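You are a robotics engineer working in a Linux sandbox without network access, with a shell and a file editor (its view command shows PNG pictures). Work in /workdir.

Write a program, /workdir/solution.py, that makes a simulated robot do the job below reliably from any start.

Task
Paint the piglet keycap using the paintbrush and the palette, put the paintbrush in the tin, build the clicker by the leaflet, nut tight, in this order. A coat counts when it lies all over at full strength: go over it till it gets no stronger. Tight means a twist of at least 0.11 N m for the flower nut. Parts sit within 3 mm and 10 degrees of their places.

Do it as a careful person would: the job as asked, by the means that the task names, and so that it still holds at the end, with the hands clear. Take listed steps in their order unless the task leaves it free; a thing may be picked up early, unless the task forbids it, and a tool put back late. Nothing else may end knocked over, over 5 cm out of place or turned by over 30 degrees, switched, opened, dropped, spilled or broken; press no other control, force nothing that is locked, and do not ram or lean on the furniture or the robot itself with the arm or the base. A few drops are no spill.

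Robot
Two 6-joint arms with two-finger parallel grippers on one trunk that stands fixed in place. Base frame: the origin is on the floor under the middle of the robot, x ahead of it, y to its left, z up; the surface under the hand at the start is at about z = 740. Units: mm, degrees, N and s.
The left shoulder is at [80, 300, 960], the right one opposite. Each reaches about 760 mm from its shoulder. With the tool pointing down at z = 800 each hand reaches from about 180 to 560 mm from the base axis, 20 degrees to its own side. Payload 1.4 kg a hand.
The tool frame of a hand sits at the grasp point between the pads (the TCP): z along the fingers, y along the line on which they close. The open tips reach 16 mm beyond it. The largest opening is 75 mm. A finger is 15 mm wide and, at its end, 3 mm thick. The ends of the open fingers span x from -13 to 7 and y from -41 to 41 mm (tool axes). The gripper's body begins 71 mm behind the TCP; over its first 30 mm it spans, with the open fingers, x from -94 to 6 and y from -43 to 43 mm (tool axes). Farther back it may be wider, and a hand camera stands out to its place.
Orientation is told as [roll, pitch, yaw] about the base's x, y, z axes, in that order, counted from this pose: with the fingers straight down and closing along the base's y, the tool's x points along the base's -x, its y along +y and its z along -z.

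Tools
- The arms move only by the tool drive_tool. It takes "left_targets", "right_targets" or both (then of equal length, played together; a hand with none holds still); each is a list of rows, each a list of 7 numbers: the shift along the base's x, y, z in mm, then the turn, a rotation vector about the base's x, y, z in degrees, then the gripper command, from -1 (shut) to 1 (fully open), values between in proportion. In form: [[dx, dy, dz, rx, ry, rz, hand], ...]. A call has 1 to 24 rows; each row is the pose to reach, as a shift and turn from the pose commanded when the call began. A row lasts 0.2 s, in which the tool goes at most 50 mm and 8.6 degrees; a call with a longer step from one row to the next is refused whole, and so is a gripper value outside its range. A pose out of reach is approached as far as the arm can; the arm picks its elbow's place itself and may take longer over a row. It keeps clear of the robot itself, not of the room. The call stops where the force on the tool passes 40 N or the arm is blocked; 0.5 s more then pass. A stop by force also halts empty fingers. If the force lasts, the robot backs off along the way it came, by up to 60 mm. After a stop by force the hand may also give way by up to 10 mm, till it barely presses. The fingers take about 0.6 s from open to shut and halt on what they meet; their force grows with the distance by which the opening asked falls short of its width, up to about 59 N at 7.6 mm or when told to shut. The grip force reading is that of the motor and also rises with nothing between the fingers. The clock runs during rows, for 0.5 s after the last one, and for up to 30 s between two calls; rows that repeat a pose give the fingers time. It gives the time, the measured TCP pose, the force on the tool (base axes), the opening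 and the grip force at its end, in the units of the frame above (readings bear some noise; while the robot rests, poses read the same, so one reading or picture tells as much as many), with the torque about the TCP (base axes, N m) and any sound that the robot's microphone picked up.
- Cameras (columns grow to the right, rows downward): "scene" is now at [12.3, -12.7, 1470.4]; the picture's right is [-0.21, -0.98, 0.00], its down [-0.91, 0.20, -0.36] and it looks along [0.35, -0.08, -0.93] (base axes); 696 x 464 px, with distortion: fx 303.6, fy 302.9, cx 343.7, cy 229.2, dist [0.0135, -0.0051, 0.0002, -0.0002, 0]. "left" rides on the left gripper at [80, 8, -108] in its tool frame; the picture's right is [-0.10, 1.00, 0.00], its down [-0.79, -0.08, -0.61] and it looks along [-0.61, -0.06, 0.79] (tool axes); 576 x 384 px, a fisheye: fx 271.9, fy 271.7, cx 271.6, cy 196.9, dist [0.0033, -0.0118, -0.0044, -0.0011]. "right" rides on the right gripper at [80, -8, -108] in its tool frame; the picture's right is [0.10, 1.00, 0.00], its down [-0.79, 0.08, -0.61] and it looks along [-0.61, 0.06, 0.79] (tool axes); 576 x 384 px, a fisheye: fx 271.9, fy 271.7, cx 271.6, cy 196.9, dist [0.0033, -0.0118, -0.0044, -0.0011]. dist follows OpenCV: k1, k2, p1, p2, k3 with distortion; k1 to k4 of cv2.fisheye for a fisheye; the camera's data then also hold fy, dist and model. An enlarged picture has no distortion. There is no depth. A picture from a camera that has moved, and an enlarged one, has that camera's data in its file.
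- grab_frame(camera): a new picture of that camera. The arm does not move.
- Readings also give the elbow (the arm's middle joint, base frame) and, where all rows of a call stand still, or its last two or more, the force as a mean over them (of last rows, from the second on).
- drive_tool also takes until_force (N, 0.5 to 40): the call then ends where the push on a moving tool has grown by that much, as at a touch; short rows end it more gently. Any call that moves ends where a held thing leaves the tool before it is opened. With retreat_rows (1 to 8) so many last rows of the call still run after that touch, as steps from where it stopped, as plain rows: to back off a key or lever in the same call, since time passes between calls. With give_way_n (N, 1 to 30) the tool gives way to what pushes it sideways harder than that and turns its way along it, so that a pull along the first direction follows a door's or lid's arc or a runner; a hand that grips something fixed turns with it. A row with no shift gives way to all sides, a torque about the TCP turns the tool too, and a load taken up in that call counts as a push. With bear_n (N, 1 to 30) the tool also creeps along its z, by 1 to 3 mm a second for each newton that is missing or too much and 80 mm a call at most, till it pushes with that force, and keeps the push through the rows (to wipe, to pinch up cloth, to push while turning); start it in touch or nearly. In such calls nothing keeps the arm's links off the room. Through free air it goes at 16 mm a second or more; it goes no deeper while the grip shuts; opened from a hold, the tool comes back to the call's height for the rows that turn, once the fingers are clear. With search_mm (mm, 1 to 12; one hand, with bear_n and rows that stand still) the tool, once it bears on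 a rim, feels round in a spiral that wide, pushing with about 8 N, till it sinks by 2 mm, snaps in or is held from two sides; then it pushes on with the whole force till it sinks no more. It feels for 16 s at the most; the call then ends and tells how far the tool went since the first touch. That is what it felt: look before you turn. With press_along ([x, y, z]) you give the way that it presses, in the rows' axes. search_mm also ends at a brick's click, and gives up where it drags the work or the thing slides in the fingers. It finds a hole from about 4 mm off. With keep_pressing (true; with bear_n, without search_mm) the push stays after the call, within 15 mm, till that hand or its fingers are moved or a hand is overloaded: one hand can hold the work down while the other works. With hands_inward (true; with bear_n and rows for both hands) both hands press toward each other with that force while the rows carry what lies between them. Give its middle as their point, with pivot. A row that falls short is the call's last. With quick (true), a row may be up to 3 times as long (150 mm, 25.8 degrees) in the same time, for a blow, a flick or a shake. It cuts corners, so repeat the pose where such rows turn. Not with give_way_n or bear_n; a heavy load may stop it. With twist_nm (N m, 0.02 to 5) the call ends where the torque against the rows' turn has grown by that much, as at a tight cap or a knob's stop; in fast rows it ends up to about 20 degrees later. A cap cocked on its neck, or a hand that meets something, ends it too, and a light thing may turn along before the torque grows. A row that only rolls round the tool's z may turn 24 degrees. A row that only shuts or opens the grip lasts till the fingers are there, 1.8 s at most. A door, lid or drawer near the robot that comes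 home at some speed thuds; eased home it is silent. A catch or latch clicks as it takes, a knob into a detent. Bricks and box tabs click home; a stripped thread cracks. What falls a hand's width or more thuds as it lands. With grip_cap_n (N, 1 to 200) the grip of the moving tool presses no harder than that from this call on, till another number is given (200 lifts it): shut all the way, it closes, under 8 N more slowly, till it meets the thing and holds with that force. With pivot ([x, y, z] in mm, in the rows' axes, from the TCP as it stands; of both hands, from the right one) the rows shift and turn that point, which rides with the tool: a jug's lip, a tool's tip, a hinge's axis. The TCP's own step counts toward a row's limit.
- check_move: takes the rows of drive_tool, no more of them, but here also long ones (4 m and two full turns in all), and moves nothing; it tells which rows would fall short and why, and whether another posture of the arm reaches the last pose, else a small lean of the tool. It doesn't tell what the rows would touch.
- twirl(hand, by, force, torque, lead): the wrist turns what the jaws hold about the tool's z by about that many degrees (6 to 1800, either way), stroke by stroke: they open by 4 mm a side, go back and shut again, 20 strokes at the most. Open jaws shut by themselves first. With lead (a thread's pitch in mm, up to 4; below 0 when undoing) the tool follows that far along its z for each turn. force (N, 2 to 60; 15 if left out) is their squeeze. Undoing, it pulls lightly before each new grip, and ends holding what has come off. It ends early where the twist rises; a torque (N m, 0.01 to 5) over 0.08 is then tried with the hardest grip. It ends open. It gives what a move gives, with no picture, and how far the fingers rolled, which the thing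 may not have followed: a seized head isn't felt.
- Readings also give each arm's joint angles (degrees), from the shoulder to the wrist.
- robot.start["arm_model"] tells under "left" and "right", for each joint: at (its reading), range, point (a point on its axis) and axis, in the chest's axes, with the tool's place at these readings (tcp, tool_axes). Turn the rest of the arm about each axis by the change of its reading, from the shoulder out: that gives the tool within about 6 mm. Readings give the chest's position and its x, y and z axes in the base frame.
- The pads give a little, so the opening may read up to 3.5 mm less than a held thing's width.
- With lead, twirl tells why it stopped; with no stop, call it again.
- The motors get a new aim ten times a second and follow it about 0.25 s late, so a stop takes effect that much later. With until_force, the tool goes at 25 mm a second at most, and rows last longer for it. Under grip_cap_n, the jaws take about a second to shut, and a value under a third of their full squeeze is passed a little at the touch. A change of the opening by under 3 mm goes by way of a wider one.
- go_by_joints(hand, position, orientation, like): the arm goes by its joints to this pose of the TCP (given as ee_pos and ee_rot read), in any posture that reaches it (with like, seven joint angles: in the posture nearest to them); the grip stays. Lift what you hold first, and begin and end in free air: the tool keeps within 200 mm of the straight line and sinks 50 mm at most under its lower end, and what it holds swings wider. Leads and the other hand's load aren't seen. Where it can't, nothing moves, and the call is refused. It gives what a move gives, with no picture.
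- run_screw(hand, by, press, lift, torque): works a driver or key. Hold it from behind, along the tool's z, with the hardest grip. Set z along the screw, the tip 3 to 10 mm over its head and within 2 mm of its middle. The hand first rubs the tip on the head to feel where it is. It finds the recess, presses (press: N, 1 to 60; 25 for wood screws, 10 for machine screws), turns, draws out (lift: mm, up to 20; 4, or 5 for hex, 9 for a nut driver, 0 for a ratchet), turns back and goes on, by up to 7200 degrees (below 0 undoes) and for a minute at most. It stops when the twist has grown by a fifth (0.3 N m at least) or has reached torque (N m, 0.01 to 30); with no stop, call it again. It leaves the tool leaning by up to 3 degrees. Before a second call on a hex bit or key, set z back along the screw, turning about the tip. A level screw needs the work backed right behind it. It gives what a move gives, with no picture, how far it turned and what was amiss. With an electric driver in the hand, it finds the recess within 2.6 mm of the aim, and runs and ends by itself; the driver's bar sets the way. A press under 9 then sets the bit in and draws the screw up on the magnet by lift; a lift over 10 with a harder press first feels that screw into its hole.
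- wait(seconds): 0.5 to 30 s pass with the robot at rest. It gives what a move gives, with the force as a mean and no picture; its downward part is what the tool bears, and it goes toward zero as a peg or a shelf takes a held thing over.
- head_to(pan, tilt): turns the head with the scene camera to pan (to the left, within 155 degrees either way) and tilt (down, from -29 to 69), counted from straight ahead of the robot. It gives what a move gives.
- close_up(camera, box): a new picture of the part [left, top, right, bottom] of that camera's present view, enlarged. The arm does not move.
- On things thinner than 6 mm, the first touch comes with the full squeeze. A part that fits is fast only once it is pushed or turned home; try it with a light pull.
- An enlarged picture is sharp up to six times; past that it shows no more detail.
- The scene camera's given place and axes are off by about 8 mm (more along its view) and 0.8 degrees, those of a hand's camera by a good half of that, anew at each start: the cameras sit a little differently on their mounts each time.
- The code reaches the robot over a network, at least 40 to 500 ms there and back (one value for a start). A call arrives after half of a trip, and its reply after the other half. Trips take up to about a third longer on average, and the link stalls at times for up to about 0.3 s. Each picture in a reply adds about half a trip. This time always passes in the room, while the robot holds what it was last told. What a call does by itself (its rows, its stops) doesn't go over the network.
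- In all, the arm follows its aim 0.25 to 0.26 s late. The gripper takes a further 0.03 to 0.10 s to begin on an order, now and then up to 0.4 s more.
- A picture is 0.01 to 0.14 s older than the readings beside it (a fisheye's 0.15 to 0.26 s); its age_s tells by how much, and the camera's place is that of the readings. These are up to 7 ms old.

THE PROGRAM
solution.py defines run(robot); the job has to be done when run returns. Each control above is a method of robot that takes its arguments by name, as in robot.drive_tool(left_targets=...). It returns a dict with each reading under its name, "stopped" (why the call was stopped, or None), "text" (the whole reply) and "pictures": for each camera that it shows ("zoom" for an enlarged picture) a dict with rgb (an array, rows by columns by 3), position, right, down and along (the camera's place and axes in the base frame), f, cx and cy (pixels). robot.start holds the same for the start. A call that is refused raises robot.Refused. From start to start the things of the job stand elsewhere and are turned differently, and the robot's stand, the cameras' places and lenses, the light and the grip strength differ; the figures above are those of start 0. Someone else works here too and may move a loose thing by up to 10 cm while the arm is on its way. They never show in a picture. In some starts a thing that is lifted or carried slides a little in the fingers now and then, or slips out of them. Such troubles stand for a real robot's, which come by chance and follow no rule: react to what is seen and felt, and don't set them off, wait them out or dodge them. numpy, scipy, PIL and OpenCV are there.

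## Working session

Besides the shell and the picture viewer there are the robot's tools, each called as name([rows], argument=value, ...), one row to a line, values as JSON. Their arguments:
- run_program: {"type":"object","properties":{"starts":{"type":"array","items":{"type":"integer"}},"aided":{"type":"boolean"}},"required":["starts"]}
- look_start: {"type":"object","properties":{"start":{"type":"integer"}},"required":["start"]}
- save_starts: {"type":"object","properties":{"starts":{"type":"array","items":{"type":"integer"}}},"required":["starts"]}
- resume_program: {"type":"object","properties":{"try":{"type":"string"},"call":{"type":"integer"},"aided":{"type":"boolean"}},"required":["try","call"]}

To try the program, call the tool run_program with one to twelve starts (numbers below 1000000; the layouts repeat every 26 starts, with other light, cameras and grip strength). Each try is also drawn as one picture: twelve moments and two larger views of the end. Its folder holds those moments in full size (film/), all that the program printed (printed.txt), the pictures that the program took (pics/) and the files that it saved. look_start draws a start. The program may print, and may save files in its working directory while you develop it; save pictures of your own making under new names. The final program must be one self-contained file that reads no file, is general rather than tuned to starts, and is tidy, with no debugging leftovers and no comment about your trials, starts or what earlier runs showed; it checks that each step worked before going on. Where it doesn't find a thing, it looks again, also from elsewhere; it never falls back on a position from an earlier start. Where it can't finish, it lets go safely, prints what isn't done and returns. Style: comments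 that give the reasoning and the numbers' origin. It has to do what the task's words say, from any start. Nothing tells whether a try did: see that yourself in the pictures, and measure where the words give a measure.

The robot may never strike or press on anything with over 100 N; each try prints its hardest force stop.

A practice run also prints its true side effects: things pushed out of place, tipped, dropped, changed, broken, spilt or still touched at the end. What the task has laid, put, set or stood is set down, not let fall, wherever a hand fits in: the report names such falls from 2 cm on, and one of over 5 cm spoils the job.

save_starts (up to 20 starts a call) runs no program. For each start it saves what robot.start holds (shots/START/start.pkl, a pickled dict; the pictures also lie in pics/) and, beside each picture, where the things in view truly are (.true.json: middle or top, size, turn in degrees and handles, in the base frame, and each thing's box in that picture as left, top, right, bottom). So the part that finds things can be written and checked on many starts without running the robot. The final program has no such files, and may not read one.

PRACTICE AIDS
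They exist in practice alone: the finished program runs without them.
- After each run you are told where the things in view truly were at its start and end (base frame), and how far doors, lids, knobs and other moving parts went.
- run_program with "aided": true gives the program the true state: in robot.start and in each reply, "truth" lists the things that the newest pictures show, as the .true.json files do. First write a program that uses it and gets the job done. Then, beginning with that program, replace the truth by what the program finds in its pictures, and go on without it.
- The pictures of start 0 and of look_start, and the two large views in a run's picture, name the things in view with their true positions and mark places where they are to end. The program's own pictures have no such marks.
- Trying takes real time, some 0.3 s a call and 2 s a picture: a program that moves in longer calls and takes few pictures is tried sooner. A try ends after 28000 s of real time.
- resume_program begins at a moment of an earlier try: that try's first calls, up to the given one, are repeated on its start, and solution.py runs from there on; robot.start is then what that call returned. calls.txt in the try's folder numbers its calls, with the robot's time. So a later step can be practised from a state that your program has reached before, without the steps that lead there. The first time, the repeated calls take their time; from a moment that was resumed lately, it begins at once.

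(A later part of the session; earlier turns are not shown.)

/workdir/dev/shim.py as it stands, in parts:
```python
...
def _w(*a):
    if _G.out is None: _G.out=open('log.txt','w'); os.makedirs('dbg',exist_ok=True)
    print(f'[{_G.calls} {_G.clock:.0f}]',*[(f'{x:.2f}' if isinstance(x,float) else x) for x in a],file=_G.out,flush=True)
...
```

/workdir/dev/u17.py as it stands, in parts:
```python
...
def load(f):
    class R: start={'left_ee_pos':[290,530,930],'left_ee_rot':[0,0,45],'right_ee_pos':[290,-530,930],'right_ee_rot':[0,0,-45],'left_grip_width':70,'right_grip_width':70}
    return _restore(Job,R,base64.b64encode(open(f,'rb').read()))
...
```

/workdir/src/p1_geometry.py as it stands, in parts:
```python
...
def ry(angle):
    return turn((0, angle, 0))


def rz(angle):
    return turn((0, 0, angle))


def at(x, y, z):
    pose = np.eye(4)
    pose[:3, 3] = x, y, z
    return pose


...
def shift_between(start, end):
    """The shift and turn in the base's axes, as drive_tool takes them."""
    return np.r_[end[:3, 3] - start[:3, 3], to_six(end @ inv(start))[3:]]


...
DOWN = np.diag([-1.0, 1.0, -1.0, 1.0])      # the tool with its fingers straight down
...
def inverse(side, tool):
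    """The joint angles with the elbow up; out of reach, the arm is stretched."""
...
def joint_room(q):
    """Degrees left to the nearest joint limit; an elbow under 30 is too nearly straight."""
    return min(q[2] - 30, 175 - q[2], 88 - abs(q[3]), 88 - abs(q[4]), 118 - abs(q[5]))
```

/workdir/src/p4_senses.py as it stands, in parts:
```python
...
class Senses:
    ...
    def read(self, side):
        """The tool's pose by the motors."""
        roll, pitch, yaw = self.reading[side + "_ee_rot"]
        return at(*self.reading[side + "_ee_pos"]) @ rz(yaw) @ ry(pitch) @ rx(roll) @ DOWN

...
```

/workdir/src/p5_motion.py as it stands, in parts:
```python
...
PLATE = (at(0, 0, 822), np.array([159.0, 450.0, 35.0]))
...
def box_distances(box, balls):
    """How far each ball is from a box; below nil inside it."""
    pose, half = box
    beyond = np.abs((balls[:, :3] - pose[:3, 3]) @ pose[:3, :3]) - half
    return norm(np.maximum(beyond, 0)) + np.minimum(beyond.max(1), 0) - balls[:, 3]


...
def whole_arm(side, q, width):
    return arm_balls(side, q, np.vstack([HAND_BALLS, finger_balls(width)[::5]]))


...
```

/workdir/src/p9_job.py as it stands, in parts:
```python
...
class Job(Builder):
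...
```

```bash
cd /workdir; cat src/p7*; cat dev/build.py; cat dev/l.sh
```

```text
# ---------------------------------------------------------------------------------------------
# Painting. The piglet's top is printed, so its four white walls take the paint. The left hand
# holds the cap up with one wall toward its own camera, which watches the coat grow.
# ---------------------------------------------------------------------------------------------

PAINTER, HOLDER = "right", "left"
# The brush is held like a pen, with its tip in the hand's picture. On its rest the fingers can
# reach round it; on the table they cannot.
PEN_GRASPS = {(PAINTER, Grasp(8.5, BRUSH_RADIUS, tip, 22, 180, 28)): -tip for tip in (-6.5, 0.8)}
WALL = at(-14.5, 0, CAP_HEIGHT / 2) @ ry(-90)       # x up the wall, y along it, z out of it
# The cap's pose, and the brush's roll on its wall, that leave the joints of both arms most room.
EASEL, BRUSH_ROLL = at(324, 65, 880) @ turn((-20, 35, 77)), 83.0
STAND_OFF = np.array([0.0, 0.0, 30.0])              # from here the brush casts no colour
# The coat grows patch by patch, in two rows of four. It is measured as the rise of ln(red/green),
# which goes in small steps up to 0.08 and then leaps to about 0.16 at full strength.
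PATCH_XS, PATCH_YS, FULL_COAT = (-3.3, 3.8), (-10.3, -3.5, 3.3, 9.6), 0.1
# The tuft paints what lies within 6 mm of it, and only while it slides: some 140 mm for a patch.
# Beyond the wall's end it would catch on the way back, so the strokes stay within the wall.
STROKE, STROKE_ENDS = 17.0, {-1: -10.0, 1: 9.0}
TIP = (BRUSH_TIP, 0, BRUSH_RADIUS)
TIN_FLOOR = 4.0


def pointing(tip, heading, dip):
    """The brush with its tip at `tip`, pointing along `heading` and down by `dip`."""
    return at(*tip) @ rz(heading) @ ry(dip) @ at(-BRUSH_TIP, 0, -BRUSH_RADIUS)


def is_wet(view, rgb):
    """Which pixels have the strong pink of the loaded tuft."""
    log = (np.log(rgb + 4) - np.log(TABLE_RGB + 4)) / view.saturation
    return (log[..., 0] - log[..., 1] > 0.45) & (log[..., 2] - log[..., 1] > 0)


class Painter(Hands):

    def __init__(self, robot):
        super().__init__(robot)
        self.bare_walls = set(QUARTERS)     # each by the yaw of the grasp that shows it
        self.bare_tint = None
        self.onlooker = None                # the holding hand's camera while nothing pushes it
        self.brush_sent = None              # the pose that the painting hand was last sent to
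        # For each way along the wall, how far ahead of the tuft the soft arm must send the tip.
        self.leads = {1: np.array([6.0, 2.0, -3.0]), -1: np.array([3.0, -3.5, -3.0])}
        self.dip_height = 3.0               # the tuft meets the pool's floor at about 7

    def dip(self):
        """Move the tuft about in the pink pool.

        A push of 4 N across its tip swings the brush in the fingers. So it goes in steeply,
        presses only just, and is moved the way that the fingers hold it best.
        """
        def pool(height=0.0):
            return at(*apply(self.place("palette"), (POOL_X, 0, height)))

        def tool(height, offset=up(0)):
            return self.carrying(PAINTER, pool(height) @ slant @ offset)

        self.locate("palette")
        ahead = at(-20, 0, 45)      # from here the hand's camera sees the palette
        slant = inv(pool()) @ self.easiest(
            PAINTER, [(abs(steep - 62) / 2 + abs(heading) / 40,
                       pool() @ pointing((0, 0, 0), heading, steep))
                      for steep in (62, 75, 48, 35) for heading in range(-180, 180, 15)],
            ("palette",), ahead)
        self.travel(PAINTER, tool(10, ahead))
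        self.confirm(PAINTER, "palette")
        self.look_in_hand(PAINTER)
        for _ in range(3):
            self.settle(PAINTER, tool(20), 2)
            self.move(PAINTER, tool(self.dip_height), 3.0)
            self.log("dipped at", apply(inv(self.place("palette")) @ self.load_pose(PAINTER), TIP))  #D
            self.trace(PAINTER, [tool(0)] + [tool(2, at(0, y, 0)) for y in (0, 4, 7, 0, -4, -7, 0)])
            self.rise(PAINTER, 50)
            if self.look_at_brush(PAINTER):
                return
            self.dip_height = max(self.dip_height - 1.5, -3)
        raise Trouble("the brush takes no paint")

    def wall(self):
        """The wall that is being painted, in the frame of the holding hand's camera."""
        return self.loads[HOLDER][1] @ rz(self.grasps[HOLDER].yaw) @ WALL

    def brushing(self, tip):
        """The tool's pose that puts the brush's tip at `tip` on the wall.

        The hand is turned as if the brush had not swung in it, since its joints have little room.
        """
        brush = self.onlooker @ self.wall() @ pointing(tip, BRUSH_ROLL, 90)
        tool = brush @ self.grasps[PAINTER].pose()
        return at(*(apply(brush, TIP) - apply(tool @ self.hold(PAINTER), TIP))) @ tool

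    def brush_along(self, path):
        tools = [self.brush_sent] + [self.brushing(tip) for tip in path]
        self.trace(PAINTER, tools)
        self.brush_sent = tools[-1]

    def tints(self):
        """ln(red/green) of the wall's patches."""
        view = self.look_in_hand(HOLDER)
        rgb, points = view.plan(self.wall() @ up(COAT), (7, 14), 0.2)
        tint = np.log((rgb[..., 0] * view.table[0] / TABLE_RGB[0] + 1)
                      / (rgb[..., 1] * view.table[1] / TABLE_RGB[1] + 1))
        return np.array([[tint[(np.abs(points[..., :2] - (x, y)) < 1).all(-1)].mean()
                          for y in PATCH_YS] for x in PATCH_XS])

    def find_tuft(self):
        """Where the tuft bears on the wall, or None if there is no paint on it."""
        view = self.picture(HOLDER, apply(self.loads[HOLDER][1], KINDS["piglet"].corners()), 14)
        rgb, points = view.plan(self.wall(), (24, 22), 0.25)
        # Farther up lies the cap's top with the pink snout.
        wet = (is_wet(view, rgb) & (points[..., 0] < 12)).astype(np.uint8)
        patches = cv2.connectedComponents(cv2.morphologyEx(wet, cv2.MORPH_OPEN, np.ones((7, 7))))[1]
        sizes = np.bincount(patches.ravel(), minlength=2)[1:]
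        self.log("tuft", sizes.max(), image=np.where((patches == sizes.argmax() + 1)[..., None], rgb * (0.6, 1, 0.6), rgb)[::-1])  #D
        if sizes.max() < 300:       # 20 square mm
            return None
        # The camera sees the tuft from behind, and its end is bent over by 1.5 mm.
        tuft = points[patches == sizes.argmax() + 1]
        end = tuft[:, 0].max()
        return np.array([end + 1.5, np.median(tuft[tuft[:, 0] > end - 3, 1])])

    def scrub(self, x, y):
        """Stroke to and fro along the wall, each stroke ending outward at (x, y).

        The errors of both arms add up to some mm, and through the joints' play they differ
        between the two ways. So each way has its lead, which is corrected by where the tuft is
        seen at the end. Gives how far off it was.
        """
        way = int(np.sign(y))
        end = (x, y, 0) + self.leads[way]
        middle, back = (end - (0, way * STROKE * share, 0) for share in (0.5, 1))
        self.brush_along([middle + (0, 0, z) for z in (16, 7, 0)] + [end, end]
                         + 3 * [middle, back, back, middle, end, end])
        tip = apply(inv(self.camera(HOLDER) @ self.wall()) @ self.load_pose(PAINTER), TIP)
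        tuft = self.find_tuft()
        self.brush_along([end + (0, 0, 15), STAND_OFF, STAND_OFF])
        self.log("scrub", x, y, "cmd", end, "tip", tip, "tuft", tuft)  #D
        miss = np.r_[np.clip((x, y) - (tip[:2] if tuft is None else tuft), -8, 8), 0]
        if tuft is None or abs(tuft[1]) > 14:       # beyond the end, it seems higher than it is
            miss[0] = 0
        elif abs(tuft[0]) < 6:
            # In the air the tip trails by up to 3 mm; a lag of 6 mm is a push of 1 to 2 N.
            miss[2] = max(tip[2] - 6, -14) - end[2]
        # Friction holds the tuft back now more, now less, so that is made up for only slowly.
        self.leads[way] += miss * (0.7, 0.35 if way * miss[1] > 0 else 0.6, 0.8)
        self.leads[-way] += miss * (0.2, 0.1, 0.4)
        return norm(miss)

    def take_aim(self):
        """Scrub the wall's middle till the strokes end where they should, either way."""
        misses = []
        for way in 3 * (1, -1):
            misses.append(self.scrub(0, 5 * way))
            if len(misses) > 1 and max(misses[-2:]) < 4:
                break

    def coat_wall(self):
        """Go over the wall, half by half, till neither gets stronger; whether it is then full."""
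        coat, idle, way = np.zeros((2, 4)), 0, -1
        for _ in range(30):
            # With the sheen, full patches have 0.8 of the median or more; the others 0.7 at most.
            share = 0.75 if idle < 5 else 0.7
            thin = coat < max(share * np.median(coat), FULL_COAT)
            if idle > (7 if thin.any() else 1):
                break
            halves = {-1: thin[:, :2], 1: thin[:, 2:]}
            way = way if halves[way].any() and not halves[-way].any() else -way
            lower, upper = halves[way].any(1).astype(int)
            self.scrub(2.0 * (upper - lower), STROKE_ENDS[way] + way * min(idle // 2, 2))
            seen = self.tints() - self.bare_tint
            idle = 0 if (seen - coat).max() > 0.01 else idle + 1
            coat = np.maximum(coat, seen)
            self.log("coat", *np.round(1000 * seen).astype(int), idle)  #D
        return not thin.any()

    def paint_wall(self):
        self.fetch("piglet", {(HOLDER, Grasp(29, 7, 2, 0, yaw, -15)): 0 for yaw in self.bare_walls})
        self.fetch("brush", PEN_GRASPS)
        self.make_way(HOLDER)
        self.dip()
        yaw = self.grasps[HOLDER].yaw
        self.travel(HOLDER, self.carrying(HOLDER, EASEL @ rz(-yaw)))
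        self.look_in_hand(HOLDER)
        self.onlooker = self.camera(HOLDER)
        self.travel(PAINTER, self.brushing(2 * STAND_OFF))
        self.look_in_hand(PAINTER)
        self.brush_sent = self.brushing(STAND_OFF)
        self.move(PAINTER, self.brush_sent, 8.0)
        if self.bare_tint is None:
            self.bare_tint = self.tints()
        self.take_aim()
        full = self.coat_wall()
        self.brush_along([STAND_OFF * share for share in (1.5, 2, 2.5, 2.5)])
        if not full:
            self.dip_height = max(self.dip_height - 1, -3)
            raise Trouble("the coat has stopped short of full strength")
        self.bare_walls.remove(yaw)
        self.kinds["piglet"] = cap_kind("piglet", set(QUARTERS) - self.bare_walls)

    def make_way(self, side):
        """Keep the cap out of the way between the palette and the wall."""
        if self.tool(side)[1, 3] < 160:
            self.travel(side, at(320, 230, 860) @ DOWN)

    def lay_brush_in_tin(self):
        self.fetch("brush", PEN_GRASPS)
        self.locate("tin")
        self.look_in_hand(PAINTER)
        # The tin is 242 by 62 mm inside, and the round brush may be rolled any way.
        choices = []
        for x, yaw, roll in itertools.product((0, -12, 12), (0, -6, 6, 180, 174, 186),
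                                              (0, -15, 15, -30, 30)):
            pose = (self.place("tin") @ at(x, 0, TIN_FLOOR + BRUSH_RADIUS) @ rz(yaw) @ rx(roll)
                    @ up(-BRUSH_RADIUS))
            fingers = apply(self.carrying(PAINTER, pose), np.vstack(finger_solids(26)))
            lift = max(0, TABLE_Z + TIN_FLOOR + 1 - fingers[:, 2].min())
            choices.append((abs(x) / 6 + 3 * (yaw % 180 != 0) + abs(roll) / 5, up(lift) @ pose))
        bed = inv(self.place("tin")) @ self.easiest(PAINTER, choices, ("tin",))
        self.approach(PAINTER, self.carrying(PAINTER, up(40) @ self.place("tin") @ bed))
        self.confirm(PAINTER, "tin")
        self.look_in_hand(PAINTER)
        self.settle(PAINTER, self.carrying(PAINTER, up(22) @ self.place("tin") @ bed), 2)
        self.move(PAINTER, self.carrying(PAINTER, self.place("tin") @ bed), 4.0)
        self.release(PAINTER)
        self.park(PAINTER)
        if not self.brush_is_in_tin():
            self.lost.add("brush")
            raise Trouble("the brush is not in the tin")

    def brush_is_in_tin(self):
        """Whether most of the red handle, 150 mm long, shows within the tin."""
        tin = inv(self.camera("scene")) @ self.place("tin")
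        view = self.picture("scene", apply(tin, KINDS["tin"].corners()))
        rgb, _ = view.plan(tin @ up(TIN_FLOOR + BRUSH_RADIUS), (122, 32), 1.0)
        length = np.isin(view.colours(rgb), REDS).any(1).sum()
        self.log("in tin", length, image=rgb)  #D
        return length > 100
"""python3 dev/build.py [experiment.py [keep.pkl]] | final | dev"""
import sys,glob,re,base64
src=''.join(open(f).read() for f in sorted(glob.glob('/workdir/src/p*.py')))
try: src=src.replace('HEADER\n',open('/workdir/src/header.txt').read())
except FileNotFoundError: pass
a=sys.argv[1:]
if a and a[0]=='final':
    src=''.join(l for l in src.splitlines(True) if not l.rstrip().endswith('#D'))
else:
    src+=open('/workdir/dev/shim.py').read()
    if a and a[0]=='dev': src+='KEEP_SIGHTS=False\n'
    elif a and a[0]!='full': src+=open(a[0]).read()
    if len(a)>1: src+='\nBLOB=%r\n'%base64.b64encode(open(a[1],'rb').read()).decode()
compile(src,'solution.py','exec')
open('/workdir/solution.py','w').write(src); print(len(src.splitlines()),'lines')
#!/bin/bash
# l.sh RUN_START(e.g. 043_0) [pattern-to-keep] [width]: log without drive lines
d=$(echo $1 | sed 's/_/_start/'); [ -d /workdir/runs/$d ] || d=$(basename $(ls -d /workdir/runs/$1* | head -1))
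grep -v -E '   >|   text|route|  truth|KEEP' /workdir/runs/$d/log.txt | grep -E "${2:-.}" | cut -c1-${3:-170}
```

```bash
cd /workdir; cat dev/shim.py 2>/dev/null | head -120; ls dev
```

```text
# ---- dev shim ----
import os, pickle, time, traceback, base64
np.set_printoptions(precision=2, suppress=True, linewidth=220)
_TN={'base':'clicker base','cover':'clicker cover','nut':'flower nut','brush':'paintbrush','tin':'tin','palette':'palette',**{a:a+' keycap' for a in CAPS}}
class _G: out=None; n=0; calls=0; truth={}; clock=0; sights=[]
def _w(*a):
    if _G.out is None: _G.out=open('log.txt','w'); os.makedirs('dbg',exist_ok=True)
    print(f'[{_G.calls} {_G.clock:.0f}]',*[(f'{x:.2f}' if isinstance(x,float) else x) for x in a],file=_G.out,flush=True)
def _draw(fit):
    v=fit.view; im=np.ascontiguousarray(np.clip(v.rgb,0,255).astype(np.uint8)[:,:,::-1])
    if hasattr(fit,'debug'):
        P,E,m=fit.debug
        for u,r in zip(v.project(apply(fit.pose,P)),m):
            cv2.circle(im,(int(u[0]*16),int(u[1]*16)),16,(0,255,0) if abs(r)<1.2 else (255,0,255),-1,cv2.LINE_AA,4)
    return im
def _log(self,*a,fit=None,sight=None,view=None,image=None,truth=None):
    tag=''
    if fit is not None or view is not None or image is not None:
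        _w.__call__ if _G.out else _w('start')
        _G.n+=1; tag=f'#{_G.n}'
        im=_draw(fit) if fit is not None else np.clip(view.rgb if view is not None else image,0,255).astype(np.uint8)[:,:,::-1]
        cv2.imwrite(f'dbg/{_G.n:03d}_'+'_'.join(str(x).replace(' ','') for x in a[:3] if isinstance(x,(str,int)))[:30]+'.jpg',im,[1,93])
        v=fit.view if fit is not None else view
        if v is not None: _G.sights.append(dict(n=_G.n,a=a[:3],view={k:x for k,x in v.__dict__.items() if k!='rgb'},rgb=np.clip(v.rgb,0,255).astype(np.uint8),pose=None if fit is None else fit.pose,cov=None if fit is None else fit.covariance,
            cams={e:self.camera(e) for e in ('left','right','scene')},loads=dict(self.loads),widths={s:self.width(s) for s in SIDE},mounts={s:self.mount(s) for s in SIDE},places={n:self.place(n) for n in self.lifts},truth=dict(_G.truth)))
    _w(*a,tag)
    if truth: _truth(self,*truth)
Senses.log=_log
def _done(job,steps):
    _keep(job,str(len(steps))); _truth(job)
Senses.done=_done
def _go(robot,left,until=0):
    job=_restore(Job,robot,BLOB); steps=list(job.steps())[-left:]
    while len(steps)>until and job.attempt(*steps[0]):
        del steps[0]; job.done(steps)
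    return job
class _Robot:
    def __init__(s,robot): s._r=robot; s.start=robot.start; s.Refused=robot.Refused; s._note(robot.start)
    def _note(s,r):
        for t in r.get('truth',[]) or []:
            if 'centre' in t: _G.truth[t['name']]=t
        if 'clock' in r: _G.clock=r['clock']
    def __getattr__(s,name):
        def f(**k):
            r=getattr(s._r,name)(**k); _G.calls+=1; s._note(r)
            if name not in('grab_frame','close_up'):
                hs=[h for h in SIDE if h+'_targets' in k or k.get('hand')==h]
                opts={a:b for a,b in k.items() if not a.endswith('_targets')}
                for h in hs:
                    rows=k.get(h+'_targets',[[0]])
                    _w('   >',name[:5],h[0],len(rows),np.round(rows[-1],1).tolist(),opts or '','=>',r[h+'_ee_pos'],r[h+'_ee_rot'],'F',r[h+'_force'],'T',r[h+'_ft_torque'],'w',r[h+'_grip_width'],r[h+'_finger_force'],r['stopped'] or '')
                extra=[l for l in r['text'].split('\n') if l and not l.startswith(('clock','left_','right_','chest','head pan'))]
                if extra and (opts or name!='drive_tool' or r['stopped'] or 'reach' in r['text'] or 'sound' in r['text'] or 'hear' in r['text']): _w('   text:',' | '.join(extra)[:600])
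            return r
        return f
def _truth(job,*names):
    for n in names or job.lifts:
        t=_G.truth.get(_TN.get(n,n))
        if t: _w('  truth',n,t['centre'],t.get('yaw'),t.get('tilt'),t.get('foot_top_z'),'| est',job.state[n] if n in job.lifts else '')
def _keep(job,tag):
    d={k:v for k,v in job.__dict__.items() if k not in('robot','reading')}
    def plain(x):
        if isinstance(x,(Estimate,View,Kind,Shape)): return ('@',type(x).__name__,{k:plain(v) for k,v in x.__dict__.items() if k!='rgb'})
        if isinstance(x,dict): return {k:plain(v) for k,v in x.items()}
        if isinstance(x,Grasp): return ('#',tuple(x))
        return x
    d['kinds']={k:v for k,v in d['kinds'].items() if KINDS.get(k) is not v}
    pickle.dump(plain(d),open(f'keep_{tag}.pkl','wb')); _w('KEEP',tag,'call',_G.calls)
def _restore(cls,robot,blob):
    def rich(x):
        if isinstance(x,tuple) and len(x)==3 and isinstance(x[0],str) and x[0]=='@':
            o=object.__new__(globals()[x[1]]); o.__dict__.update({k:rich(v) for k,v in x[2].items()}); return o
        if isinstance(x,dict): return {k:rich(v) for k,v in x.items()}
        if isinstance(x,tuple) and len(x)==2 and isinstance(x[0],str) and x[0]=='#': return Grasp(*x[1])
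        return x
    job=object.__new__(cls); job.__dict__.update(rich(pickle.loads(base64.b64decode(blob)))); job.kinds={**KINDS,**job.kinds}
    job.robot=robot; job.reading=robot.start
    if 'left_ee_pos' not in job.reading: job.call('wait',seconds=0.5)
    return job
_real_run=globals().get('run')
def run(robot):
    r=_Robot(robot); t=time.time()
    try:
        (globals().get('experiment') or _real_run)(r)
    except Exception:
        _w(traceback.format_exc()); print(traceback.format_exc()[-600:])
    finally:
        _w('END real',time.time()-t)
        if KEEP_SIGHTS: pickle.dump(_G.sights,open('sights.pkl','wb'))
KEEP_SIGHTS=True
build.py
caps.pkl
d.py
dry.py
e1.py
e2.py
e3.py
e4.py
e5.py
e6.py
ed.py
edit1.py
edit10.py
edit11.py
edit12.py
edit13.py
edit14.py
edit2.py
edit3.py
edit4.py
edit5.py
edit6.py
edit7.py
edit8.py
edit9.py
fake.py
fit0.py
l.sh
leaflets.json
lib.py
maps.py
plan.py
raw.py
sheet.py
shim.py
t1.py
t2.py
t3.py
t4.py
t5.py
t6.py
t7.py
tab.py
u1.py
u10.py
u11.py
u12.py
u13.py
u14.py
u15.py
u16.py
u17.py
u18.py
u19.py
u2.py
u20.py
u21.py
u22.py
u23.py
u24.py
u25.py
u26.py
u27.py
u28.py
u3.py
u4.py
u5.py
u6.py
u7.py
u8.py
u9.py
v.py
w0.py
w1.py
w2.py
w3.py
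w4.py
x1.py
x10.py
x10b.py
x11.py
x11b.py
x12.py
x12b.py
x13.py
x13b.py
x14.py
x14b.py
x15.py
x15b.py
x16.py
x16b.py
x17.py
x17b.py
x18.py
x18b.py
x19.py
x19b.py
x2.py
x20.py
x20b.py
x21.py
x21b.py
x22.py
x23.py
x24.py
x25.py
x26.py
x27.py
x28.py
x29.py
x3.py
x3b.py
x4.py
x4b.py
x5.py
x5b.py
x6.py
x6b.py
x7.py
x7b.py
x8.py
x8b.py
x9.py
x9b.py
xlib.py
```

```bash
cd /workdir; grep -l "check_move" dev/*.py | head; grep -rh "would" runs/*/log.txt runs/*/printed.txt 2>/dev/null | cut -c1-420 | sort | uniq -c | sort -rn | head -20
```

```text
      1 left hand would fall short: row 2 (row 2: the arm can't take that pose from this posture; short by 167.0 mm and 0.0 degrees; no clear posture reaches the last pose from here) dict_keys(['stopped', 'text', 'left hand would fall short', 'truth', 'pictures'])
      1 [74 109]    text: left hand out of reach, approached as far as the arm can: row 5 (row 5: the arm would meet the robot's body; short by 5.0 mm and 0.0 degrees) | left joints allow a turn about the tool's z of: [200.0, -40.0]
      1 [73 107]    text: left hand out of reach, approached as far as the arm can: row 8 (row 8: the arm would meet the robot's body; short by 28.0 mm and 0.0 degrees) | left joints allow a turn about the tool's z of: [200.0, -40.0]
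      1 [71 103]    text: left hand out of reach, approached as far as the arm can: row 1 (row 1: the arm would meet the robot's body; short by 10.0 mm and 0.0 degrees) | left joints allow a turn about the tool's z of: [80.0, 0.0]
      1 [68 98]    text: left hand out of reach, approached as far as the arm can: row 6 (row 6: the arm would meet the robot's body; short by 6.0 mm and 0.0 degrees) | left joints allow a turn about the tool's z of: [200.0, -40.0]
      1 [67 96]    text: left hand out of reach, approached as far as the arm can: row 9 (row 9: the arm would meet the robot's body; short by 15.0 mm and 0.0 degrees) | left joints allow a turn about the tool's z of: [80.0, 0.0]
      1 [66 94]    text: left hand out of reach, approached as far as the arm can: row 11 (row 11: the arm would meet the robot's body; short by 11.0 mm and 0.0 degrees) | left joints allow a turn about the tool's z of: [80.0, 0.0]
      1 [625 1191]    text: left hand out of reach, approached as far as the arm can: row 1 (row 1: the arm would meet the robot's body; short by 4.0 mm and 7.0 degrees) | left joints allow a turn about the tool's z of: [0.0, -110.0]
      1 [624 1190]    text: left hand out of reach, approached as far as the arm can: row 1 (row 1: the arm would meet the robot's body; short by 3.0 mm and 7.0 degrees) | left joints allow a turn about the tool's z of: [0.0, -110.0]
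      1 [623 1189]    text: left hand out of reach, approached as far as the arm can: row 1 (row 1: the arm would meet the robot's body; short by 3.0 mm and 7.0 degrees) | left joints allow a turn about the tool's z of: [0.0, -110.0]
      1 [622 1188]    text: left hand out of reach, approached as far as the arm can: row 1 (row 1: the arm would meet the robot's body; short by 3.0 mm and 7.0 degrees) | left joints allow a turn about the tool's z of: [0.0, -110.0]
      1 [621 1187]    text: left hand out of reach, approached as far as the arm can: row 1 (row 1: the arm would meet the robot's body; short by 3.0 mm and 7.0 degrees) | left joints allow a turn about the tool's z of: [0.0, -110.0]
      1 [620 1186]    text: left hand out of reach, approached as far as the arm can: row 1 (row 1: the arm would meet the robot's body; short by 3.0 mm and 7.0 degrees) | left joints allow a turn about the tool's z of: [0.0, -110.0]
      1 [619 1184]    text: left hand out of reach, approached as far as the arm can: row 1 (row 1: the arm would meet the robot's body; short by 3.0 mm and 7.0 degrees) | left joints allow a turn about the tool's z of: [0.0, -110.0]
      1 [618 1183]    text: left hand out of reach, approached as far as the arm can: row 12 (row 12: the arm would meet the robot's body; short by 3.0 mm and 7.0 degrees) | left joints allow a turn about the tool's z of: [0.0, -110.0]
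      1 [58 79]    text: left hand out of reach, approached as far as the arm can: row 4 (row 4: the arm would meet the robot's body; short by 5.0 mm and 0.0 degrees) | left joints allow a turn about the tool's z of: [0.0, -220.0]
      1 [365 798]    text: right hand out of reach, approached as far as the arm can: row 2 (row 2: the arm would meet the robot's body; short by 9.0 mm and 0.0 degrees) | right joints allow a turn about the tool's z of: [10.0, -70.0] | stops so far: 1, the hardest at 40 N | stopped in row 2 (right hand): the force on the tool passed its limit at 40 N (the readings are from after the stop); the commanded pose is now the meas
```

```bash
cd /workdir; dev/l.sh 054_0 'TROUBLE|STEP|rake|relay' 200 | head -50; echo; dev/l.sh 054_4 'TROUBLE|STEP|rake|relay' 200 | head -50
```

```text
[0 0] STEP look over the table 
[14 4] STEP calibrate the left arm 
[32 41] STEP calibrate the right arm 
[53 69] STEP paint the piglet's first wall 
[58 79] TROUBLE paint the piglet's first wall the left arm has come to the end of its reach 
[59 82] STEP paint the piglet's first wall 
[64 83] TROUBLE paint the piglet's first wall the piglet has been moved 
[64 83] STEP paint the piglet's first wall 
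[64 83] relay piglet -inf 4.94 [240.  80. 740.   0.   0. -90.] ('left', Grasp(width=29, height=7, tip=2, x=0, yaw=90, lean=30)) 
[66 94] TROUBLE paint the piglet's first wall the left arm has come to the end of its reach 
[66 94] STEP paint the piglet's first wall 
[66 94] relay piglet -inf 4.94 [240.  80. 740.   0.   0. -90.] ('left', Grasp(width=29, height=7, tip=2, x=0, yaw=90, lean=30)) 
[67 96] TROUBLE paint the piglet's first wall the left arm has come to the end of its reach 
[67 96] STEP paint the piglet's first wall 
[67 96] relay piglet -inf 4.94 [240.  80. 740.   0.   0. -90.] ('left', Grasp(width=29, height=7, tip=2, x=0, yaw=90, lean=30)) 
[68 98] TROUBLE paint the piglet's first wall the left arm has come to the end of its reach 
[68 98] STEP paint the piglet's first wall 
[68 98] relay piglet -inf 4.94 [240.  80. 740.   0.   0. -90.] ('left', Grasp(width=29, height=7, tip=2, x=0, yaw=90, lean=30)) 
[71 103] TROUBLE paint the piglet's first wall the left arm has come to the end of its reach 
[72 104] STEP paint the piglet's first wall 
[72 104] relay piglet -inf 4.61 [240.  80. 740.   0.   0. -90.] ('left', Grasp(width=29, height=7, tip=2, x=0, yaw=90, lean=30)) 
[73 107] TROUBLE paint the piglet's first wall the left arm has come to the end of its reach 
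[73 107] STEP paint the piglet's first wall 
[73 107] relay piglet -inf 4.61 [240.  80. 740.   0.   0. -90.] ('left', Grasp(width=29, height=7, tip=2, x=0, yaw=90, lean=30)) 
[74 109] TROUBLE paint the piglet's first wall the left arm has come to the end of its reach 
[74 109] STEP let go 
[74 109] STEP take the hands away 

[0 0] STEP look over the table 
[14 4] STEP calibrate the left arm 
[32 37] STEP calibrate the right arm 
[51 65] STEP paint the piglet's first wall 
[57 70] TROUBLE paint the piglet's first wall the piglet has been moved 
[58 73] STEP paint the piglet's first wall 
[138 222] STEP paint the piglet's second wall 
[138 222] relay piglet -inf -0.47 [280.  60. 740.   0.   0.  30.] ('left', Grasp(width=29, height=7, tip=2, x=0, yaw=270, lean=-15)) 
[214 364] STEP paint the piglet's third wall 
[214 364] relay piglet -inf -0.47 [280.  60. 740.   0.   0. 120.] ('left', Grasp(width=29, height=7, tip=2, x=0, yaw=180, lean=-15)) 
[289 504] STEP paint the piglet's fourth wall 
[289 504] relay piglet -inf -0.47 [ 280.   60.  740.    0.    0. -150.] ('left', Grasp(width=29, height=7, tip=2, x=0, yaw=90, lean=-15)) 
[367 656] STEP put the brush in the tin 
[378 678] STEP lay the piglet down 
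[385 690] STEP make room to build 
[404 722] STEP put the cover on 
[404 722] relay cover 13.69 27.17 [480. 360. 740.   0.   0.  90.] ('left', Grasp(width=44, height=4.5, tip=1, x=-21, yaw=0, lean=0)) 
[447 795] STEP put the nut on 
[472 834] STEP tighten the nut 
[597 1142] STEP click the hen on 
[597 1142] relay hen 15.39 29.44 [240. 360. 740.   0.   0.  90.] ('left', Grasp(width=29, height=7, tip=2, x=0, yaw=0, lean=0)) 
[618 1183] TROUBLE click the hen on the left arm has come to the end of its reach 
[618 1183] STEP click the hen on 
[619 1184] TROUBLE click the hen on the left arm has come to the end of its reach 
[619 1184] STEP click the hen on 
[620 1186] TROUBLE click the hen on the left arm has come to the end of its reach 
[620 1186] STEP click the hen on 
[621 1187] TROUBLE click the hen on the left arm has come to the end of its reach 
[621 1187] STEP click the hen on 
[622 1188] TROUBLE click the hen on the left arm has come to the end of its reach 
[622 1188] STEP click the hen on 
[623 1189] TROUBLE click the hen on the left arm has come to the end of its reach 
[623 1189] STEP click the hen on 
[624 1190] TROUBLE click the hen on the left arm has come to the end of its reach 
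[624 1190] STEP click the hen on 
[625 1191] TROUBLE click the hen on the left arm has come to the end of its reach 
[625 1191] STEP let go 
[625 1191] STEP take the hands away 
```

```bash
cd /workdir; cat > dev/x30.py <<'EOF'

def experiment(robot):
    job=Job(robot); side='left'
    rng=np.random.default_rng(1); out=[]
    start=job.read(side)
    n=0
    while n<500:
        y=rng.uniform(-50,460); z=rng.uniform(745,900); yaw=rng.uniform(-180,120); lean=rng.choice([0,0,-15,15,30,-30,42,-42])
        x=rng.uniform(160,260)
        R=rz(yaw)@ry(lean)@DOWN
        a=at(x+110,y,z)@R; b=at(x,y,z)@R
        if min(joint_room(inverse(side,a)),joint_room(inverse(side,b)))<3: continue
        balls=whole_arm(side,inverse(side,b),75)
        d=box_distances(PLATE,balls).min()
        if d>60 or d<-25: continue
        n+=1
        r=robot._r.check_move(left_targets=[[*map(float,shift_between(start,t)),1.0] for t in (a,b)])
        out.append((x,y,z,yaw,lean,d,r['text']))
        if n<12: _w(x,y,z,yaw,lean,d,r['text'][:300])
    pickle.dump(out,open('probe.pkl','wb'))
EOF
python3 dev/build.py dev/x30.py
```

```text
2378 lines
```

run_program(starts=[0], aided=true)

```text
start 0: the program ran to its end; ended at 144 s after 500 calls; force stops 0; side effects: none; picture: runs/055_start0/film.png
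truly, at the start (base frame, mm): paintbrush middle [310.0, -308.0, 762.0], turned 2.0 degrees; piglet keycap middle [246.0, 120.0, 747.0], turned -40.0 degrees; palette middle [400.0, -224.0, 745.0], turned -104.0 degrees; tin top [229.0, -242.0, 744.0], turned -94.0 degrees; clicker base middle [275.0, -48.0, 759.0], turned -4.0 degrees; clicker cover middle [512.0, 285.0, 744.0], turned 163.0 degrees; flower nut middle [244.0, 279.0, 747.0], turned 67.0 degrees; hen keycap middle [354.0, 281.0, 747.0], turned 106.0 degrees; cow keycap middle [388.0, 50.0, 747.0], turned -85.0 degrees; panda keycap middle [209.0, 194.0, 747.0], turned -91.0 degrees; brush rest middle [311.0, -313.0, 752.0], turned -88.0 degrees; tin middle [229.0, -242.0, 749.0], turned -94.0 degrees; fourth switch stem middle [311.0, -50.0, 774.0], slid to -0.0 (shut 0.0, open 3.0); third switch stem middle [273.0, -48.0, 774.0], slid to -0.0 (shut 0.0, open 3.0); leaflet middle [582.0, -49.0, 873.0], turned -90.0 degrees; second switch stem middle [235.0, -45.0, 774.0], slid to -0.0 (shut 0.0, open 3.0)
truly, at the end (base frame, mm): paintbrush middle [310.0, -308.0, 762.0], turned 2.0 degrees; piglet keycap middle [246.0, 120.0, 747.0], turned -40.0 degrees; palette middle [400.0, -224.0, 745.0], turned -104.0 degrees; tin top [229.0, -242.0, 744.0], turned -94.0 degrees; clicker base middle [275.0, -48.0, 759.0], turned -4.0 degrees; clicker cover middle [512.0, 285.0, 744.0], turned 163.0 degrees; flower nut middle [244.0, 279.0, 747.0], turned 67.0 degrees; hen keycap middle [354.0, 281.0, 747.0], turned 106.0 degrees; cow keycap middle [388.0, 50.0, 747.0], turned -85.0 degrees; panda keycap middle [209.0, 194.0, 747.0], turned -91.0 degrees; brush rest middle [311.0, -313.0, 752.0], turned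 -88.0 degrees; tin middle [229.0, -242.0, 749.0], turned -94.0 degrees; fourth switch stem middle [311.0, -50.0, 774.0], slid to -0.0 (shut 0.0, open 3.0); third switch stem middle [273.0, -48.0, 774.0], slid to -0.0 (shut 0.0, open 3.0); leaflet middle [582.0, -49.0, 873.0], turned -90.0 degrees; second switch stem middle [235.0, -45.0, 774.0], slid to -0.0 (shut 0.0, open 3.0)
truly, parts that move: fourth switch stem slides from 0 (shut) to 3 (open) mm: -0 at the start, -0 to -0 on the way, -0 at the end; third switch stem slides from 0 (shut) to 3 (open) mm: -0 at the start, -0 to -0 on the way, -0 at the end; second switch stem slides from 0 (shut) to 3 (open) mm: -0 at the start, -0 to -0 on the way, -0 at the end
```

```bash
cd /workdir; cat runs/055_start0/log.txt | cut -c1-330; python3 - <<'EOF'
import pickle,re,collections
o=pickle.load(open('/workdir/runs/055_start0/probe.pkl','rb'))
c=collections.Counter(re.sub(r'[\d.]+','N',t[-1])[:200] for t in o)
for k,v in c.most_common(12): print(v,k)
import numpy as np
bad=np.array(['body' in t[-1] for t in o]); d=np.array([t[5] for t in o])
for lo in range(-25,60,5): m=(d>=lo)&(d<lo+5); print(lo,m.sum(),bad[m].sum())
EOF
```

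```text
[0 0] 191.18 211.03 892.32 -136.75 42 20.24 every row is in reach
[0 0] 214.96 165.90 873.29 -57.24 -42 19.02 every row is in reach
[0 0] 200.31 104.63 815.29 -139.79 -15 -13.06 left hand would fall short: row 2 (row 2: the arm would meet the robot's body; short by 27.0 mm and 0.0 degrees; no clear posture reaches the last pose from here; it does with the tool turned by [2.0, 29.0, -5.0] degrees about the base axes)
[0 0] 208.52 53.76 785.66 45.11 0 1.56 left hand would fall short: row 2 (row 2: the arm would meet the robot's body; short by 3.0 mm and 0.0 degrees; no clear posture reaches the last pose from here; it does with the tool turned by [-11.0, 11.0, 0.0] degrees about the base axes)
[0 0] 214.12 450.18 894.06 37.44 -15 47.02 every row is in reach
[0 0] 224.13 -29.81 826.93 -42.20 -15 17.40 every row is in reach
[0 0] 241.96 209.84 824.19 45.91 0 35.45 every row is in reach
[0 0] 240.24 298.48 867.00 -122.52 0 33.54 every row is in reach
[0 0] 223.93 317.15 874.51 -95.44 15 26.09 every row is in reach
[0 0] 226.04 418.74 873.16 85.66 0 26.36 every row is in reach
[0 0] 166.27 75.23 864.12 -116.50 42 -7.96 left hand would fall short: row 2 (row 2: the arm would meet the robot's body; short by 104.0 mm and 0.0 degrees; no clear posture reaches the last pose from here)
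[0 0] END real 99.87
299 every row is in reach
87 left hand would fall short: row N (row N: the arm would meet the robot's body; short by N mm and N degrees; no clear posture reaches the last pose from here)
52 left hand would fall short: row N (row N: the arm would meet the robot's body; short by N mm and N degrees; no clear posture reaches the last pose from here; it does with the tool turned by [-N, N, N]
25 left hand would fall short: row N (row N: the arm would meet the robot's body; short by N mm and N degrees; no clear posture reaches the last pose from here; it does with the tool turned by [N, N, N] 
21 left hand would fall short: row N (row N: the arm would meet the robot's body; short by N mm and N degrees; no clear posture reaches the last pose from here; it does with the tool turned by [-N, N, -N
10 left hand would fall short: row N (row N: the arm would meet the robot's body; short by N mm and N degrees; no clear posture reaches the last pose from here; it does with the tool turned by [N, N, -N]
4 left hand would fall short: row N (row N: the arm would meet the robot's body; short by N mm and N degrees; no clear posture reaches the last pose from here; it does with the tool turned by [-N, -N, -
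1 left hand would fall short: row N, N (row N: the arm would meet the robot's body; short by N mm and N degrees; no clear posture reaches the last pose from here)
1 left hand would fall short: row N (row N: the arm would meet the robot's body; short by N mm and N degrees; no clear posture reaches the last pose from here; it does with the tool turned by [-N, -N, N
-25 29 28
-20 32 30
-15 34 32
-10 36 29
-5 46 36
0 31 26
5 37 7
10 38 4
15 37 2
20 29 2
25 25 2
30 23 1
35 20 0
40 28 1
45 17 1
50 22 0
55 16 0
```

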